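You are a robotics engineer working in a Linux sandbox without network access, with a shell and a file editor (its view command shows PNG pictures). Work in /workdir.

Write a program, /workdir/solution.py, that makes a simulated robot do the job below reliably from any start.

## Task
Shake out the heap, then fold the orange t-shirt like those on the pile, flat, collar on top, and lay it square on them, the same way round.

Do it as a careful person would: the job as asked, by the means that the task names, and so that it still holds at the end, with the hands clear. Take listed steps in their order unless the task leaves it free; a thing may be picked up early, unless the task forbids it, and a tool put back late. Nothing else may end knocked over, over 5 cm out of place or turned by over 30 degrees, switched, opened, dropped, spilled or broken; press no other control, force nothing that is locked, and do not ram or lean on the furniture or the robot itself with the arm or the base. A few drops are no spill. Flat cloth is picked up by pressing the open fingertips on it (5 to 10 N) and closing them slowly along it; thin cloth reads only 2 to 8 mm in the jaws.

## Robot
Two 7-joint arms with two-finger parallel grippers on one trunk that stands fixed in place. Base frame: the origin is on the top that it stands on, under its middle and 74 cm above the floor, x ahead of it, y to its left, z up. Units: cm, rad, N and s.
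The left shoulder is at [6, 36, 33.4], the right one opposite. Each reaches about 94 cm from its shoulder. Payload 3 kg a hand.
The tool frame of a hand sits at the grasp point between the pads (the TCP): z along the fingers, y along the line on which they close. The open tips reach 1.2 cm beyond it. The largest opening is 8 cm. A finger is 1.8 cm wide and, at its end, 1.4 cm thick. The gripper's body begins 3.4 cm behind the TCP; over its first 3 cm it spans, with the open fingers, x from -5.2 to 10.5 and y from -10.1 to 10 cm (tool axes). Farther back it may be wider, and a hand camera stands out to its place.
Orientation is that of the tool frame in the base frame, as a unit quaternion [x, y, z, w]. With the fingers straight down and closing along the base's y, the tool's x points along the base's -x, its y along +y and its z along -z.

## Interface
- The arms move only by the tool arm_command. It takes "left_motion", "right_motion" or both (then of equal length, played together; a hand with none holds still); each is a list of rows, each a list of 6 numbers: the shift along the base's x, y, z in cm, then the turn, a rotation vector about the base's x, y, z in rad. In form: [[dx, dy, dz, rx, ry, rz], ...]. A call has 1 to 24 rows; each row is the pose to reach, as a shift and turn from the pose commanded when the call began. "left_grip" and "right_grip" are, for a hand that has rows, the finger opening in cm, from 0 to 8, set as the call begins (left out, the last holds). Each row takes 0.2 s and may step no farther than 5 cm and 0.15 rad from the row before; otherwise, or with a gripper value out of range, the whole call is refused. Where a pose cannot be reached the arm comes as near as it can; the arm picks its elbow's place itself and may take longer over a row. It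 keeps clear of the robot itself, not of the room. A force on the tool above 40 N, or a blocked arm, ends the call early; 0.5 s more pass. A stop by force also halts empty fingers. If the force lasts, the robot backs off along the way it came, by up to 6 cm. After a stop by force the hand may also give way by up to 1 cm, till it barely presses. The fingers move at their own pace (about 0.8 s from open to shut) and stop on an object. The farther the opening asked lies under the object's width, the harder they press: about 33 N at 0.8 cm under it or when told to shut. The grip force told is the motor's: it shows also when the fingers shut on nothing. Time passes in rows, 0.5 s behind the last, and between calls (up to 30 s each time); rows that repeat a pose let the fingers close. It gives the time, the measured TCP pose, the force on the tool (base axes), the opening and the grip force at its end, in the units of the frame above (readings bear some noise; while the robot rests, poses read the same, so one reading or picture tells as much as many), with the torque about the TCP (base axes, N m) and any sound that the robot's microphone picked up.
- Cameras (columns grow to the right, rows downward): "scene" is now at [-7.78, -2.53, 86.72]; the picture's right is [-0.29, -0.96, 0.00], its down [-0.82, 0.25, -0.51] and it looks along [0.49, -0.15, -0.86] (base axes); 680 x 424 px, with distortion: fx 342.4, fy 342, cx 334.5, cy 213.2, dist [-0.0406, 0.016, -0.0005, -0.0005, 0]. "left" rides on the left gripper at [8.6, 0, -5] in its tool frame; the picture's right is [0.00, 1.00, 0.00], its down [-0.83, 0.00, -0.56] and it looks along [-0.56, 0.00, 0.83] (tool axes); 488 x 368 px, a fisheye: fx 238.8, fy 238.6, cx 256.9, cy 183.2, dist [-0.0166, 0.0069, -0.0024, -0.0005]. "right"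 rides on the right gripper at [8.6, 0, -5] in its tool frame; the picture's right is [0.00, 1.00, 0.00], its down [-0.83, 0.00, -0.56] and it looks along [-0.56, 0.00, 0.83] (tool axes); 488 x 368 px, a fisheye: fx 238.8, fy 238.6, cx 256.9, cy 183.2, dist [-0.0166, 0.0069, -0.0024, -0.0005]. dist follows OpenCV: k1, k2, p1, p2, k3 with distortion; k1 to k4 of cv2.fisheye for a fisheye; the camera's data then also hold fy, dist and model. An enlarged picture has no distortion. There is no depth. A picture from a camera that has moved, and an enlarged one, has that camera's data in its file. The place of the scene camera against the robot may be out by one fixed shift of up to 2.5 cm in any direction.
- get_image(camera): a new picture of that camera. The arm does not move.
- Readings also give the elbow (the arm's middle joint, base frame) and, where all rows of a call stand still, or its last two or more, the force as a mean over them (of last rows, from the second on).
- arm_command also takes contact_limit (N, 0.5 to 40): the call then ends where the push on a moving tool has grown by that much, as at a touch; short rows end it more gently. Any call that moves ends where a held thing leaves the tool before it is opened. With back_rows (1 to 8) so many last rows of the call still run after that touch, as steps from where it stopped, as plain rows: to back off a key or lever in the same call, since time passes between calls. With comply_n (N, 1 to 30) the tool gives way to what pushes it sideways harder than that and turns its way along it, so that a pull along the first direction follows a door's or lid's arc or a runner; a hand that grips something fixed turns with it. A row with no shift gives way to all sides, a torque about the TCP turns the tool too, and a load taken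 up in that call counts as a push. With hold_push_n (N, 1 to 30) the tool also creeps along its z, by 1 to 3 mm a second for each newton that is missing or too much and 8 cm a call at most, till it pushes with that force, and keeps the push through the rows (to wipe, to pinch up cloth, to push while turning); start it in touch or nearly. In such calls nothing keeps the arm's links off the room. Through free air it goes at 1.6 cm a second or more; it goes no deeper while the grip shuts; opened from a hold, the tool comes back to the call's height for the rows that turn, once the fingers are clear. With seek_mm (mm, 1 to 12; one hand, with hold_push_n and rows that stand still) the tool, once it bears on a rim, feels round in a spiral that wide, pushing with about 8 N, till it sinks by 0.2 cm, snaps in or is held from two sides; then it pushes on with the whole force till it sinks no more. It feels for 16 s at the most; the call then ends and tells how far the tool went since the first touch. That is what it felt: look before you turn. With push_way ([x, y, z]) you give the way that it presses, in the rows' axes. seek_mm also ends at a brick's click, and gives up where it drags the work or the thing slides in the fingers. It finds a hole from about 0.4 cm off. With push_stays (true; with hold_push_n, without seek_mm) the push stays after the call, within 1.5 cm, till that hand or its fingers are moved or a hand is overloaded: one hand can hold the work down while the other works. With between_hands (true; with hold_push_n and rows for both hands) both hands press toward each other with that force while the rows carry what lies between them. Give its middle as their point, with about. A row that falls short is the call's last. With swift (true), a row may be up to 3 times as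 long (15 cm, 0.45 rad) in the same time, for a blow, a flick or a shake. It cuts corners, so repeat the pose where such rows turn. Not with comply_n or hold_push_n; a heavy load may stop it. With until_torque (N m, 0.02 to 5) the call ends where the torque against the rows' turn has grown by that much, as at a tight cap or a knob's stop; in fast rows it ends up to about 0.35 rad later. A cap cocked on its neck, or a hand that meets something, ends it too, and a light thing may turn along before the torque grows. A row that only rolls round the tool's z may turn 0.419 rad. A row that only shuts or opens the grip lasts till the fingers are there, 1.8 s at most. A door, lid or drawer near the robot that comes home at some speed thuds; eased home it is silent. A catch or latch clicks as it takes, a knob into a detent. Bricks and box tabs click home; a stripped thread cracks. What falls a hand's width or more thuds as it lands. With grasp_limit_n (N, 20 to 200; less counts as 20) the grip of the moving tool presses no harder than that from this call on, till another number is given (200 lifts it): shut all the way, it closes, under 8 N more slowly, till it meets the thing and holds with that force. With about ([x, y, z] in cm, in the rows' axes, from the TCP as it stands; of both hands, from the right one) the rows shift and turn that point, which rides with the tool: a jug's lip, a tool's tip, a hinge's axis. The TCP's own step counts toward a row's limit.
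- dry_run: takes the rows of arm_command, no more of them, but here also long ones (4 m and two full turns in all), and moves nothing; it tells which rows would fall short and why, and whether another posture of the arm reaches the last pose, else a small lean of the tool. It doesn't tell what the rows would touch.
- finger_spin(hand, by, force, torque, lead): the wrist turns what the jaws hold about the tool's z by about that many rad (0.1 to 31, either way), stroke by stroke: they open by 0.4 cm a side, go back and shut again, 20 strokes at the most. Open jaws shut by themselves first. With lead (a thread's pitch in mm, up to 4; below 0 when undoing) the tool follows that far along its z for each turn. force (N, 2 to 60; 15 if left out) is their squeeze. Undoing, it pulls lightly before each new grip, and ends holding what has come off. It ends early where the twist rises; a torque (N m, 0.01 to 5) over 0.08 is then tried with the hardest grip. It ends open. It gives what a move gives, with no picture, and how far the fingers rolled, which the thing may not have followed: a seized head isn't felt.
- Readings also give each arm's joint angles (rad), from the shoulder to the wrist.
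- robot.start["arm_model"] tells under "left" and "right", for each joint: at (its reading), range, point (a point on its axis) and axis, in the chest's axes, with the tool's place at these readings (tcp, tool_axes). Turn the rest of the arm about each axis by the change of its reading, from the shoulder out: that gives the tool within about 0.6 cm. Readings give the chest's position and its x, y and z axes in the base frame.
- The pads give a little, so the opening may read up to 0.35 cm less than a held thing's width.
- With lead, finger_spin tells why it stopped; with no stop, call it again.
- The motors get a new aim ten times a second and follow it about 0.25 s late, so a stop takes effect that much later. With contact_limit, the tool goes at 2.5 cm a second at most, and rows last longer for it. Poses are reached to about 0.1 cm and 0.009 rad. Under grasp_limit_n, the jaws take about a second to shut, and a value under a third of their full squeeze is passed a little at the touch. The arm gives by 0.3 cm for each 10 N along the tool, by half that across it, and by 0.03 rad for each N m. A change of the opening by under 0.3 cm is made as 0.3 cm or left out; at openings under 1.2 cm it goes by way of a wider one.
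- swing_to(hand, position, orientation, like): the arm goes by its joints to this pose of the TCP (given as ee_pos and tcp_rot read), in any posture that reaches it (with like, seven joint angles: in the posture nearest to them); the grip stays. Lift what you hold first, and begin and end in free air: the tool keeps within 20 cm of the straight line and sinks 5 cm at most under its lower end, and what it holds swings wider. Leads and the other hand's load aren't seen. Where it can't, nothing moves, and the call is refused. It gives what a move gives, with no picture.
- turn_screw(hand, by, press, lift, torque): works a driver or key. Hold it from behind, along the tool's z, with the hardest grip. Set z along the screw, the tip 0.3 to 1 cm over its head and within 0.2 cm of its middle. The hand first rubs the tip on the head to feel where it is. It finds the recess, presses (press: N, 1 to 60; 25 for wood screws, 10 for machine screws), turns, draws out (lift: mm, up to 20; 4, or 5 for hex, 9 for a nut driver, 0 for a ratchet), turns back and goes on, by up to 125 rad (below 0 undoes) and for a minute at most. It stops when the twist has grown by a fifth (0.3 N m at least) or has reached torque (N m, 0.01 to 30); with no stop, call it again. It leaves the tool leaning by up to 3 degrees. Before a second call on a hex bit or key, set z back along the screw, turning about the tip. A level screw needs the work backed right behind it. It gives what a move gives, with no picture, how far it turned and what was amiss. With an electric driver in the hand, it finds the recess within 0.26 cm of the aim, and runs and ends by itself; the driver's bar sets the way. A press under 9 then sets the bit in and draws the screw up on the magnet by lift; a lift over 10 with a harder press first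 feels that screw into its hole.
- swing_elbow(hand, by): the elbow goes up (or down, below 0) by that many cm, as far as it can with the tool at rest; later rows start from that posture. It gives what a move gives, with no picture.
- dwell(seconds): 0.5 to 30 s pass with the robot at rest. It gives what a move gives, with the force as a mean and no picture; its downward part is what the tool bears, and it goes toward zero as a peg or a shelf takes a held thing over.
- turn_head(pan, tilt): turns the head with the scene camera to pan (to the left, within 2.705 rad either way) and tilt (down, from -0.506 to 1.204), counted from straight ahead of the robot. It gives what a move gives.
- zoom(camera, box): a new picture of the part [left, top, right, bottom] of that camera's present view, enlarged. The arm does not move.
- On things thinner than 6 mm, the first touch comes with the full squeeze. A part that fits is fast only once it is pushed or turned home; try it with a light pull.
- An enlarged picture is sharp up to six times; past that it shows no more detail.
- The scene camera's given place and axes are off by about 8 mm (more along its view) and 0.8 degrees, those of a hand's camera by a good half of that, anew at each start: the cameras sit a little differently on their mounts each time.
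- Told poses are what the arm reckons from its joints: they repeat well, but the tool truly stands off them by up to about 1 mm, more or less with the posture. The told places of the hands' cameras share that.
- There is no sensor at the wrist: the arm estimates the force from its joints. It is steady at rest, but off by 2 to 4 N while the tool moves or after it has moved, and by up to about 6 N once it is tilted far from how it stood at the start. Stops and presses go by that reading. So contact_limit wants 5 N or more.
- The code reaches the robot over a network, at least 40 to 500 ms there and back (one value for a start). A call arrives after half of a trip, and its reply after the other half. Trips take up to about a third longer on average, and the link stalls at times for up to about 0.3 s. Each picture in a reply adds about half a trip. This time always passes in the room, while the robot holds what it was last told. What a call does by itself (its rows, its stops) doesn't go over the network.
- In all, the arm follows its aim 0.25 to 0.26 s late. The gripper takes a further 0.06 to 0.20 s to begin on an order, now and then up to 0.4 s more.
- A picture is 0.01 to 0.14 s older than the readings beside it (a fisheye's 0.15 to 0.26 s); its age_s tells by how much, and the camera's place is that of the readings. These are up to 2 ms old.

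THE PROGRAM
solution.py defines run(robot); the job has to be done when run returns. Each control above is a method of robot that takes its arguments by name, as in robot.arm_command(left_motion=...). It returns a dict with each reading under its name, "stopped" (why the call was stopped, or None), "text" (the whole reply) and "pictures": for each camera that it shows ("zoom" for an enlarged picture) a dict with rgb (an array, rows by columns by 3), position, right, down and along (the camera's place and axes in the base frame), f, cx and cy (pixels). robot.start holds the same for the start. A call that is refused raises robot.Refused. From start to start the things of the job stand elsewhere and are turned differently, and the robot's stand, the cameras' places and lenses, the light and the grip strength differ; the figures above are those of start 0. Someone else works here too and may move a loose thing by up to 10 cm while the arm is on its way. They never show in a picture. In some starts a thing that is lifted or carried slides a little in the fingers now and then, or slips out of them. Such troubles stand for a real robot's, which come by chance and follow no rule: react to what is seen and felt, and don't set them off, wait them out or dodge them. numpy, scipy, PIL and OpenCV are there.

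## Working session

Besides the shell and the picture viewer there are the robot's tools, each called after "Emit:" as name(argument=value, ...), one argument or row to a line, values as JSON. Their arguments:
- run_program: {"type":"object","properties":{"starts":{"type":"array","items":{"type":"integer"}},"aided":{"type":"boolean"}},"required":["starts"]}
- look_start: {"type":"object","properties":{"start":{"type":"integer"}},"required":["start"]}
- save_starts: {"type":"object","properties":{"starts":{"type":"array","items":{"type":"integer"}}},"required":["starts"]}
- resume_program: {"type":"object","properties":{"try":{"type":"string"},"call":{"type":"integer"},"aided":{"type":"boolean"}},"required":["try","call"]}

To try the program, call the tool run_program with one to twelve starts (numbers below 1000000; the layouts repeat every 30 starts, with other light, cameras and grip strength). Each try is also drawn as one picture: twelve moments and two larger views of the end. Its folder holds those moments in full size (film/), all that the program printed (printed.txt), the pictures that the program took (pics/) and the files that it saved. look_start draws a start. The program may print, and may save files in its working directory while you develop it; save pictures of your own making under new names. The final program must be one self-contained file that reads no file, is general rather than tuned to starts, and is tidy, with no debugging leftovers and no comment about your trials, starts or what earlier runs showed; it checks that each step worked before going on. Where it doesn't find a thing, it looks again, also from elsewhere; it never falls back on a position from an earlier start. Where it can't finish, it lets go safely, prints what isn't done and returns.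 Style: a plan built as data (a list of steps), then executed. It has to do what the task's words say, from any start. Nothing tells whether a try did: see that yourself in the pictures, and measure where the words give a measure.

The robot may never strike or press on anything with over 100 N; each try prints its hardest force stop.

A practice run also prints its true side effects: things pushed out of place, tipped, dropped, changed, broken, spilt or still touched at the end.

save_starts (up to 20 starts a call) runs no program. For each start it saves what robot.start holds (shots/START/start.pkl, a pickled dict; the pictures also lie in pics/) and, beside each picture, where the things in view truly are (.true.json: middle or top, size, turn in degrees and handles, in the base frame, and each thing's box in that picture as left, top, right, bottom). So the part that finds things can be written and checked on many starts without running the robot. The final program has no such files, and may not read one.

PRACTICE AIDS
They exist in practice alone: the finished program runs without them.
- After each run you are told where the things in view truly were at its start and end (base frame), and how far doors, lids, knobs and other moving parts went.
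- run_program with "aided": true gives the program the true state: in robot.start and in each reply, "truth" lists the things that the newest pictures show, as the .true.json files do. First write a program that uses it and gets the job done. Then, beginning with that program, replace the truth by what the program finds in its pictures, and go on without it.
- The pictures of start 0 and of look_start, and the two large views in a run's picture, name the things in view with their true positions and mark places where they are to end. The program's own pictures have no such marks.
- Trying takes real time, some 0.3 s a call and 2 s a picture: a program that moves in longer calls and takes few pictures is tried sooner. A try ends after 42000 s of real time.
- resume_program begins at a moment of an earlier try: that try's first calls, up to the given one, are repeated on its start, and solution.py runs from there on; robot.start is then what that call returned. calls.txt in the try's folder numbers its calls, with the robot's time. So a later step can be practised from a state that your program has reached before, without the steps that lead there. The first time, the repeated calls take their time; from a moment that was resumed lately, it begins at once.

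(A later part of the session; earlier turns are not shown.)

View /tmp/a.png

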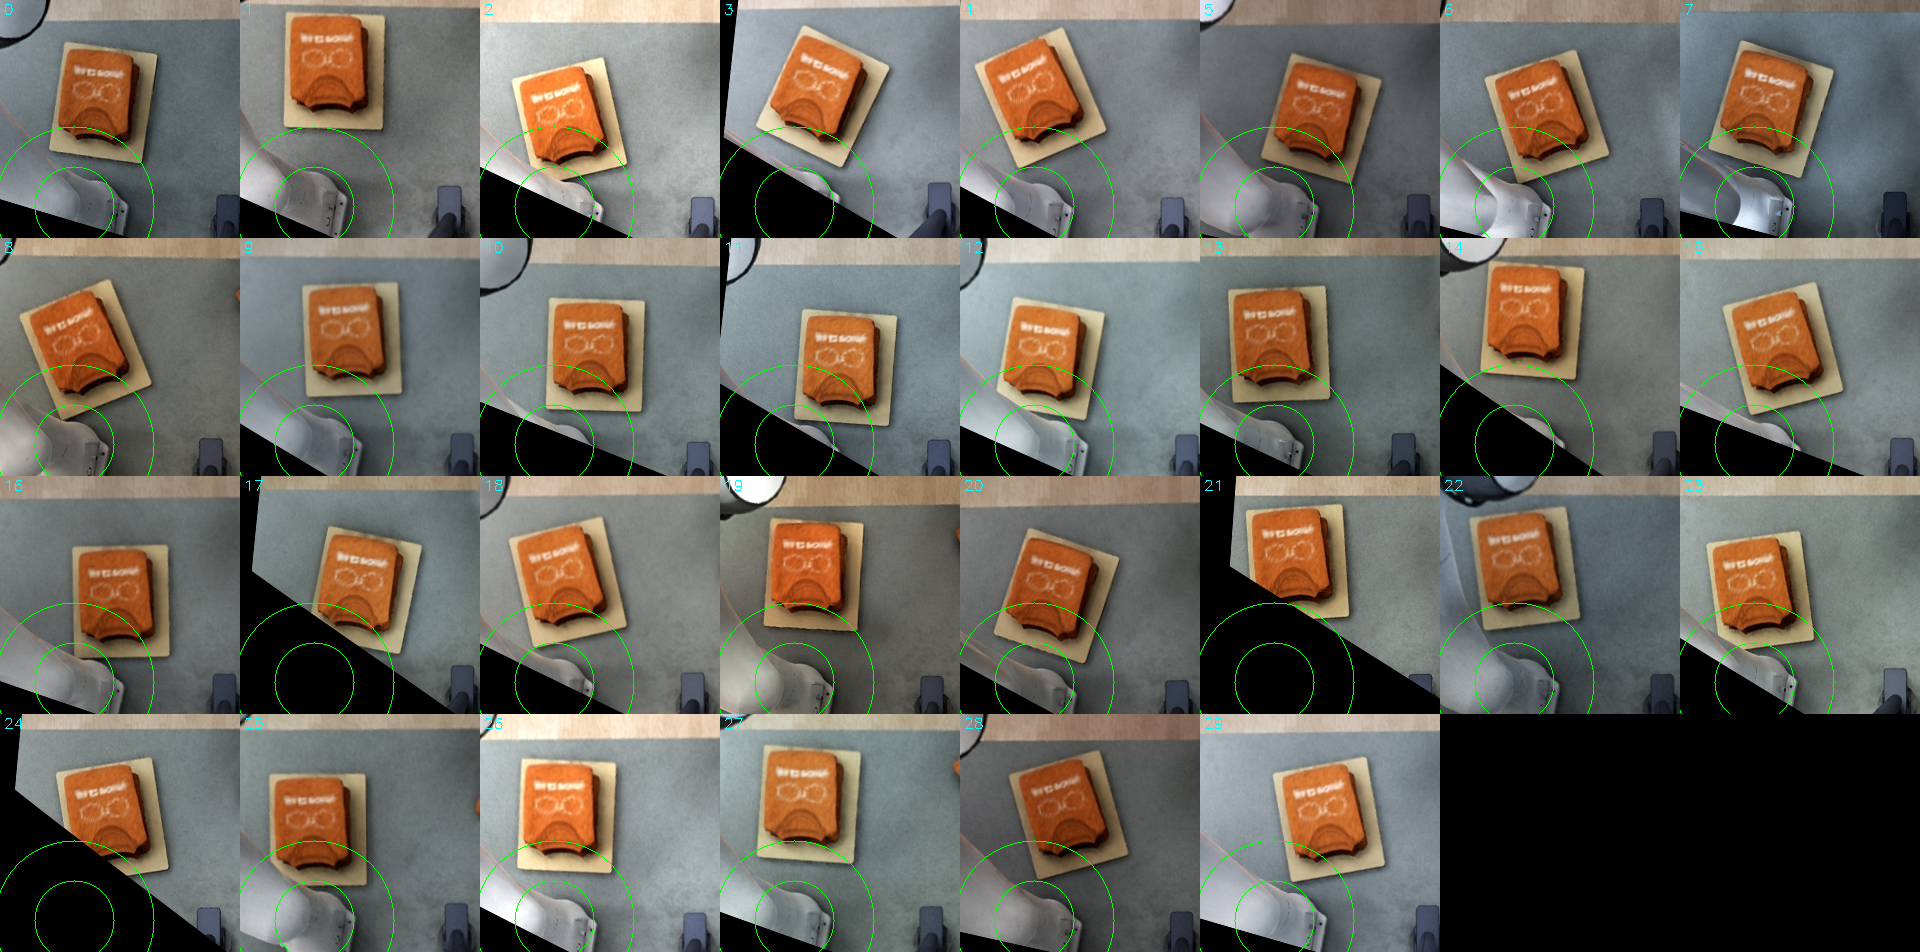

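```bash
cd /workdir/w; wc -l dbg.py base.py job.py fake.py mock1.py p2.py libv.py; cat dbg.py; cat base.py
```

```text
   35 dbg.py
  421 base.py
  571 job.py
   91 fake.py
   36 mock1.py
   33 p2.py
   28 libv.py
 1215 total
import time, traceback
TRUTH = {}
_LOG = []
_T = [time.time(), time.time()]
def wall(): return time.time() - _T[0]
def log(*a):
    _LOG.append(" ".join(str(x) for x in a))
    with open("log.txt", "w") as f:
        f.write("\n".join(_LOG) + "\n")
def log_call(s, args):
    log("  t=%.1f" % s["t"], *["%s %s w%.2f F%s e%.0f q%.1f" % (h[0], s[h + "_ee_pos"], s[h + "_width"], s[h + "_ft_force"], s[h + "_elbow"][0], s[h + "_joint angles"][2]) for h in HANDS],
        "%.0fs" % (time.time() - _T[1]), {k: v for k, v in args.items() if "motion" not in k} or "", s["stopped"] or "")
    _T[1] = time.time()
def note_truth(r):
    for t in r.get("truth") or []:
        if t["name"] == "orange t-shirt":
            if t["own_corners"] != TRUTH.get("own_corners"):
                log("    T", t["own_corners"], t["neck"], t["lies_open"], t["top_z"])
            TRUTH.update(t)
_N = [0]
def show(name, rgb, mask=None, pts=(), lines=()):
    im = cv2.resize(np.ascontiguousarray(rgb[:, :, ::-1]), None, fx=2, fy=2, interpolation=cv2.INTER_CUBIC)
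    P = lambda p: np.int32(np.rint(to_pixels(np.array(p)[..., :2]) * 2 + 0.5))
    if mask is not None:
        cv2.drawContours(im, [c * 2 for c in borders(mask)], -1, (0, 255, 0), 1)
    for l in lines:
        cv2.polylines(im, [P(l)], True, (255, 255, 0), 1)
    for p in pts:
        cv2.circle(im, tuple(int(v) for v in P(p)), 4, (255, 0, 255), -1)
    if TRUTH and im.shape[0] == 576:
        for n, p in zip("HHSSN", TRUTH["own_corners"] + [TRUTH["neck"]]):
            if p[2] < 9: cv2.putText(im, n, tuple(int(v) for v in P(p) + (-4, 4)), 0, 0.45, (255, 0, 0), 2)
    _N[0] += 1
    log("  show", _N[0], name)
    cv2.imwrite("d%02d_%s.png" % (_N[0], name), im)
import cv2
import numpy as np
from scipy.spatial.transform import Rotation as Rot

HANDS = ("left", "right")
OTHER = {"left": "right", "right": "left"}
SHOULDER = {"left": np.array([6.0, 36.0, 33.4]), "right": np.array([6.0, -36.0, 33.4])}
INWARD = {"left": -90.0, "right": 90.0}
DOWN = Rot.from_quat([0, 1, 0, 0])
RES = 4.0
X_TOP, Y_TOP, MAP_SHAPE = 70.0, 62.0, (288, 480)
GRID = np.stack(np.meshgrid(X_TOP - np.arange(MAP_SHAPE[0]) / RES,
                            Y_TOP - np.arange(MAP_SHAPE[1]) / RES, indexing="ij"), -1)


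class Trouble(Exception):
    """A step went otherwise than planned."""


# ---------------------------------------------------------------- geometry

def norm(v):
    return np.linalg.norm(v, axis=-1)


def unit(v):
    v = np.asarray(v, float)
    return v / (norm(v) + 1e-9)


def cross(a, b):
    a, b = np.asarray(a), np.asarray(b)
    return a[..., 0] * b[..., 1] - a[..., 1] * b[..., 0]


def heading(v):
    return float(np.degrees(np.arctan2(v[1], v[0])))


def direction(deg):
    return np.array([np.cos(np.radians(deg)), np.sin(np.radians(deg))])


def wrap(deg, period=360.0):
    return (deg + period / 2) % period - period / 2


def pose(xy, z, yaw, lean=(0.0, 0.0)):
    """TCP place, the way the hand's camera looks, and the way the fingers lean (degrees)."""
    return np.array([xy[0], xy[1], z, yaw, lean[0], lean[1]], float)


def attitude(p):
    lean = Rot.from_rotvec(np.radians([p[5], -p[4], 0.0]))
    return lean * Rot.from_euler("z", p[3], degrees=True) * DOWN


def comfortable(hand, xy, z, lean=(0.0, 0.0)):
    """Whether the arm reaches this with its elbow up and clear of the wall behind it."""
    out = np.asarray(xy, float) - SHOULDER[hand][:2]
    tilt = np.radians(np.dot(lean, unit(out)))
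    s, c = np.sin(tilt), np.cos(tilt)
    wrist = np.array([norm(out) - 20.7 * s - 8.8 * c, z + 20.7 * c - 8.8 * s - SHOULDER[hand][2]])
    span = norm(wrist)
    if wrist[0] < 12 or not 21.8 <= span <= 69.5:
        return False
    rise = np.arctan2(wrist[1], wrist[0]) + np.arccos((32.7 ** 2 + span ** 2 - 39.3 ** 2) / (65.4 * span))
    return SHOULDER[hand][0] + 32.7 * np.cos(rise) * unit(out)[0] >= -12.5


def reaching(hand, xy, z, yaw, lean=(0.0, 0.0)):
    """The pose, with the least further lean that makes it comfortable."""
    out = np.asarray(xy, float) - SHOULDER[hand][:2]
    way = unit(out) * (1 if norm(out) > 45 else -1)
    for more in range(0, 50, 2):
        leant = np.asarray(lean, float) + more * way
        if comfortable(hand, xy, z, leant) or np.dot(leant, way) > 40:
            break
    return pose(xy, z, yaw, leant)


# ---------------------------------------------------------------- pictures

def project(cam, pts):
    d = np.asarray(pts, float) - cam["position"]
    x, y, z = d @ cam["right"], d @ cam["down"], d @ cam["along"]
    k = cam.get("dist")
    if cam.get("model") == "fisheye":
        r = np.hypot(x, y) + 1e-9
        t = np.minimum(np.arctan2(r, z), 1.5)
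        g = t * (1 + k[0] * t ** 2 + k[1] * t ** 4 + k[2] * t ** 6 + k[3] * t ** 8) / r
        a, b = g * x, g * y
    else:
        a, b = x / np.maximum(z, 1e-3), y / np.maximum(z, 1e-3)
        if k is not None:
            r2 = np.minimum(a * a + b * b, 4.0)
            g = 1 + k[0] * r2 + k[1] * r2 ** 2 + k[4] * r2 ** 3
            a, b = (a * g + 2 * k[2] * a * b + k[3] * (r2 + 2 * a * a),
                    b * g + k[2] * (r2 + 2 * b * b) + 2 * k[3] * a * b)
    return np.stack([cam["cx"] + cam["f"] * a, cam["cy"] + cam.get("fy", cam["f"]) * b], -1)


def sample(cam, pts):
    """The colours at a grid of points, and which of them the camera sees past the fingers."""
    uv = project(cam, pts).astype(np.float32)
    rgb = cv2.remap(cam["rgb"], uv[..., 0], uv[..., 1], cv2.INTER_LINEAR)
    h, w = cam["rgb"].shape[:2]
    seen = (uv[..., 0] > 1) & (uv[..., 0] < w - 2) & (uv[..., 1] > 1) & (uv[..., 1] < h - 2)
    if cam.get("model") == "fisheye":
        seen &= (uv[..., 1] < 0.67 * h) & (norm(uv - (cam["cx"], cam["cy"])) < 0.97 * cam["f"])
    return rgb, seen


def top_view(cam, z=0.4):
    return sample(cam, np.dstack([GRID, np.full(MAP_SHAPE, z)]))


def to_pixels(xy):
    xy = np.asarray(xy, float)
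    return np.stack([(Y_TOP - xy[..., 1]) * RES, (X_TOP - xy[..., 0]) * RES], -1)


def to_table(px):
    px = np.asarray(px, float)
    return np.stack([X_TOP - px[..., 1] / RES, Y_TOP - px[..., 0] / RES], -1)


def read(chart, xy):
    px = np.rint(to_pixels(xy)).astype(int)
    return chart[np.clip(px[..., 1], 0, MAP_SHAPE[0] - 1), np.clip(px[..., 0], 0, MAP_SHAPE[1] - 1)]


def paint(polygon):
    return cv2.fillPoly(np.zeros(MAP_SHAPE, np.uint8), [np.rint(to_pixels(polygon)).astype(np.int32)], 1) > 0


def warmth(rgb):
    f = cv2.GaussianBlur(rgb.astype(np.float32), (0, 0), 0.7) + 4
    return (f[..., 0] - f[..., 2]) / f[..., 0], (f[..., 0] - f[..., 1]) / f[..., 0]


def orange(rgb):
    over_blue, over_green = warmth(rgb)
    return (over_blue > 0.42) & (over_green > 0.2)


def disc(cm):
    n = 2 * int(round(cm * RES)) + 1
    return cv2.getStructuringElement(cv2.MORPH_ELLIPSE, (n, n))


def grow(mask, cm):
    op = cv2.dilate if cm > 0 else cv2.erode
    return op(mask.astype(np.uint8), disc(abs(cm))) > 0


def borders(mask):
    return cv2.findContours(mask.astype(np.uint8), cv2.RETR_EXTERNAL, cv2.CHAIN_APPROX_NONE)[0]


def largest(mask):
    """The largest patch, with its holes filled."""
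    out = np.zeros(mask.shape, np.uint8)
    if mask.any():
        cv2.drawContours(out, [max(borders(mask), key=cv2.contourArea)], -1, 1, -1)
    return out > 0


def outline(mask):
    return to_table(max(borders(mask), key=cv2.contourArea)[:, 0]) if mask.any() else np.zeros((0, 2))


def white_print(rgb, cloth):
    """The pale, bright marks well inside the cloth."""
    inner = grow(cloth, -1.0)
    if not inner.any():
        return inner
    over_blue = warmth(rgb)[0]
    level = np.median(rgb[..., 0][inner])
    return inner & (over_blue < 0.68 * np.median(over_blue[inner])) & (rgb[..., 0] > 0.8 * level)


def table_edges(cam):
    """x of the table's far edge and y of its right edge."""
    rgb, seen = top_view(cam, 0.0)
    warm = np.where(seen & ~grow(orange(rgb) & (GRID[..., 1] > -38), 1), warmth(rgb)[0], np.nan)
    xs, ys = GRID[:, 0, 0], GRID[0, :, 1]

    def step(rows, at, lo, hi):
        profile = np.array([np.median(v[np.isfinite(v)]) if np.isfinite(v).any() else np.nan for v in rows])
        jump = np.nan_to_num(np.abs(profile[4:] - profile[:-4])) * ((at[2:-2] > lo) & (at[2:-2] < hi))
        near = np.abs(np.arange(len(jump)) - jump.argmax()) <= 3
        return float(np.average(at[2:-2][near], weights=jump[near] + 1e-9))

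    far = step(warm[:, (ys > -38) & (ys < 5)], xs, 46, 66)
    side = step(warm[(xs > 22) & (xs < far - 2)].T, ys, -54, -36)
    return far, side


class View:
    """The cloth within a region, seen from above; each spot is taken from the nearest cameras."""

    def __init__(self, cams, region, z=0.4):
        total, weights = np.zeros(MAP_SHAPE + (3,)), np.zeros(MAP_SHAPE)
        for cam in cams:
            rgb, seen = top_view(cam, z)
            weight = seen * np.exp(-norm(GRID - np.asarray(cam["position"])[:2]) / 2.5)
            total += rgb * weight[..., None]
            weights += weight
        self.rgb = (total / np.maximum(weights, 1e-30)[..., None]).astype(np.uint8)
        self.known = region & (weights > 0)
        warm = grow(grow(orange(self.rgb) & self.known, -0.25), 0.25)
        self.mask = largest(grow(grow(warm, 0.5), -0.5))
        self.area = self.mask.sum() / RES ** 2
        self.outline = outline(self.mask)
        self.free = read(grow(self.known, -0.75), self.outline)
        self.centre = GRID[self.mask].mean(0) if self.area else np.zeros(2)

    def around(self, point, radius=3.5):
        """How much of a disc about the point is cloth, and the way out of that cloth."""
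        inside = self.points[norm(self.points - point) < radius]
        return len(inside) / (np.pi * (radius * RES) ** 2), unit(point - inside.mean(0))

    @property
    def points(self):
        return GRID[self.mask]

    def corners(self):
        """The outline's tips, as (point, way out, sharpness from 0 to 1)."""
        kernel = disc(3.5).astype(np.float32)
        maybe = self.mask | (~self.known & grow(self.mask, 2.0))
        share = read(cv2.filter2D(maybe.astype(np.float32), -1, kernel / kernel.sum()), self.outline)
        found = []
        for i in np.argsort(share):
            point = self.outline[i]
            if share[i] < 0.45 and all(norm(point - other[0]) > 5 for other in found):
                found.append((point, self.around(point)[1], float(np.clip((0.5 - share[i]) / 0.25, 0, 1))))
        return found

    def extreme(self, point, out, slack, radius=4.0):
        """The outline's outermost point near the given one; slack is the cost of going sideways."""
        d = self.outline - point
        score = np.where(norm(d) < radius, d @ out - slack * np.abs(cross(d, out)), -np.inf)
        return self.outline[score.argmax()] if np.isfinite(score).any() else None


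# ---------------------------------------------------------------- the shirt's outline

# u runs across the shirt from its middle, v from the hem to the collar.
HALF = np.array([(15.2, 0), (15.3, 22.8), (19.3, 20.8), (24.4, 28), (14, 37), (6, 41.3), (3, 39.8)])
PATTERN = np.vstack([HALF, HALF[::-1] * (-1, 1)])
HEM, SLEEVE, SHOULDER_SEAM = HALF[0], HALF[3], HALF[4]
LENGTH = HALF[:, 1].max()
AREA = cv2.contourArea(PATTERN.astype(np.float32))
PIVOT = np.array([0.0, 21.0])


def misfit_chart():
    """The cost of an outline point by its place on the pattern: low on the border, high outside."""
    inside = paint(PATTERN - PIVOT + GRID.mean((0, 1))).astype(np.uint8)
    d = (cv2.distanceTransform(1 - inside, cv2.DIST_L2, 5) - cv2.distanceTransform(inside, cv2.DIST_L2, 5)) / RES
    return np.minimum(np.abs(d) / 2.0, 1) + np.clip((d - 2.0) / 2.5, 0, 2)


MISFIT = misfit_chart()


class Shape:
    """The flat shirt at a place on the table; angle is the way from its hem to its collar."""

    def __init__(self, middle, angle):
        self.middle, self.angle = np.asarray(middle, float), angle
        self.axes = np.array([direction(angle - 90), direction(angle)])

    def place(self, uv):
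        return self.middle + (np.asarray(uv, float) - PIVOT) @ self.axes

    def own(self, xy):
        return (np.asarray(xy, float) - self.middle) @ self.axes.T + PIVOT

    def covered(self, view, polygon):
        part = paint(self.place(polygon)) & view.known
        return (part & view.mask).sum() / max(part.sum(), 1)

    def spilt(self, view):
        return (view.mask & ~grow(paint(self.place(PATTERN)), 1.5)).sum() / RES ** 2

    def matched(self, view):
        """The length of the outline that runs along the pattern's border."""
        cost = read(MISFIT, self.own(view.outline[view.free]) - PIVOT + GRID.mean((0, 1)))
        return (cost < 0.65).sum() * 1.1 / RES


def fit_shape(view, guess=None):
    points, origin = view.outline[view.free][::4], GRID.mean((0, 1))

    def search(middle, angles, reach, step):
        steps = np.arange(-reach, reach + 1e-6, step)
        shifts = np.stack(np.meshgrid(steps, steps), -1).reshape(-1, 2)
        for angle in angles:
            axes = Shape(middle, angle).axes
            cost = read(MISFIT, (points - middle) @ axes.T - shifts[:, None] + origin).mean(1)
            yield cost.min(), Shape(middle + shifts[cost.argmin()] @ axes, angle)

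    if guess is None:
        rough = search(view.centre, range(0, 360, 5), 12, 1.2)
    else:
        rough = search(guess.middle, guess.angle + np.arange(-16, 17, 4), 7, 1.0)
    rough = sorted(rough, key=lambda found: found[0])[:5]
    fine = [found for _, s in rough for found in search(s.middle, s.angle + np.arange(-3, 4), 1.2, 0.3)]
    return min(fine, key=lambda found: found[0])[1]


# ---------------------------------------------------------------- the arms

class Rig:
    """Moves the hands through poses, in as few calls as the rows allow."""

    def __init__(self, robot):
        self.robot = robot
        self.state = robot.start
        self.at = {h: pose(self.tcp(h), 0, INWARD[h] / 2) for h in HANDS}
        for h in HANDS:
            self.settle(h)

    def tcp(self, hand):
        return np.array(self.state[hand + "_ee_pos"], float)

    def width(self, hand):
        return self.state[hand + "_width"]

    def settle(self, hand):
        """Takes the measured pose as the one that the hand is at."""
        turn = Rot.from_quat(self.state[hand + "_tcp_rot"])
        fingers = turn.apply([0, 0, 1])
        lean = unit(fingers[:2]) * np.degrees(np.arccos(np.clip(-fingers[2], -1, 1)))
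        upright = attitude(pose((0, 0), 0, 0, lean)) * DOWN.inv()
        yaw = heading((upright.inv() * turn).apply([-1, 0, 0]))
        last = self.at[hand][3]
        self.at[hand] = pose(self.tcp(hand), self.tcp(hand)[2], last + wrap(yaw - last), lean)

    def picture(self, camera):
        reply = self.robot.get_image(camera=camera)
        note_truth(reply)
        return reply["pictures"][camera]

    def closeup(self, scene, pts):
        """An enlarged picture, by the scene camera, of the space about these points."""
        uv = project(scene, pts).reshape(-1, 2)
        size = np.array(scene["rgb"].shape[1::-1])
        box = np.r_[np.clip(uv.min(0), 0, size - 40), np.clip(uv.max(0), 40, size)]
        reply = self.robot.zoom(camera="scene", box=[int(v) for v in box])
        note_truth(reply)
        return reply["pictures"]["zoom"]

    def command(self, **args):
        self.state = self.robot.arm_command(**args)
        log_call(self.state, args)
        return self.state["stopped"]

    def move(self, *legs, step=4.8, rest=0, grip=None, **options):
        """Runs through legs of {hand: pose}; gives the reason if it is stopped or falls short."""
        hands = [h for h in HANDS if any(h in leg for leg in legs) or h in (grip or {})]
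        turn = 0.4 if options.get("swift") else 0.135
        now = {h: self.at[h] for h in hands}
        rows = []
        for leg in legs:
            goal = {h: leg.get(h, now[h]) for h in hands}
            n = max(max(norm(goal[h][:3] - now[h][:3]) / leg.get("step", step),
                        np.radians(norm(goal[h][3:] - now[h][3:])) / turn) for h in hands)
            n = max(1, int(np.ceil(n - 1e-6)))
            rows += [{h: now[h] + (goal[h] - now[h]) * (i + 1) / n for h in hands} for i in range(n)]
            now = goal
        rows += [now] * rest
        args = {h + "_grip": float(w) for h, w in (grip or {}).items()}
        while rows:
            part, rows = rows[:24], rows[24:]
            for h in hands:
                back = Rot.from_quat(self.state[h + "_tcp_rot"]).inv()
                motion = np.array([np.r_[r[h][:3] - self.tcp(h), (attitude(r[h]) * back).as_rotvec()] for r in part])
                args[h + "_motion"] = self.legal(motion, options.get("swift")).tolist()
            stopped = self.command(**args, **options)
            args = {}
            if not stopped and any(norm(self.tcp(h) - part[-1][h][:3]) > 1.5 for h in hands):
                stopped = "a hand fell short of its pose"
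                log("  OFF", {h: np.round(part[-1][h]).tolist() for h in hands})
            for h in hands:
                if stopped:
                    self.settle(h)
                else:
                    self.at[h] = part[-1][h].copy()
            if stopped:
                return stopped
        return None

    @staticmethod
    def legal(motion, swift):
        scale = 3 if swift else 1
        last = np.zeros(6)
        for row in motion:
            for part, limit in ((slice(0, 3), 4.98 * scale), (slice(3, 6), 0.149 * scale)):
                d = row[part] - last[part]
                row[part] = last[part] + d * min(1.0, limit / (norm(d) + 1e-9))
            last = row
        return motion

    def still(self, hands, rows=1, grip=None, **options):
        args = {h + "_motion": [[0.0] * 6] * rows for h in hands}
        if grip is not None:
            args.update({h + "_grip": float(grip) for h in hands})
        stopped = self.command(**args, **options)
        for h in hands:
            self.at[h][:3] = self.tcp(h)
        return stopped

    def shifted(self, hand, by):
        p = self.at[hand].copy()
        p[:3] += by
        return p
```

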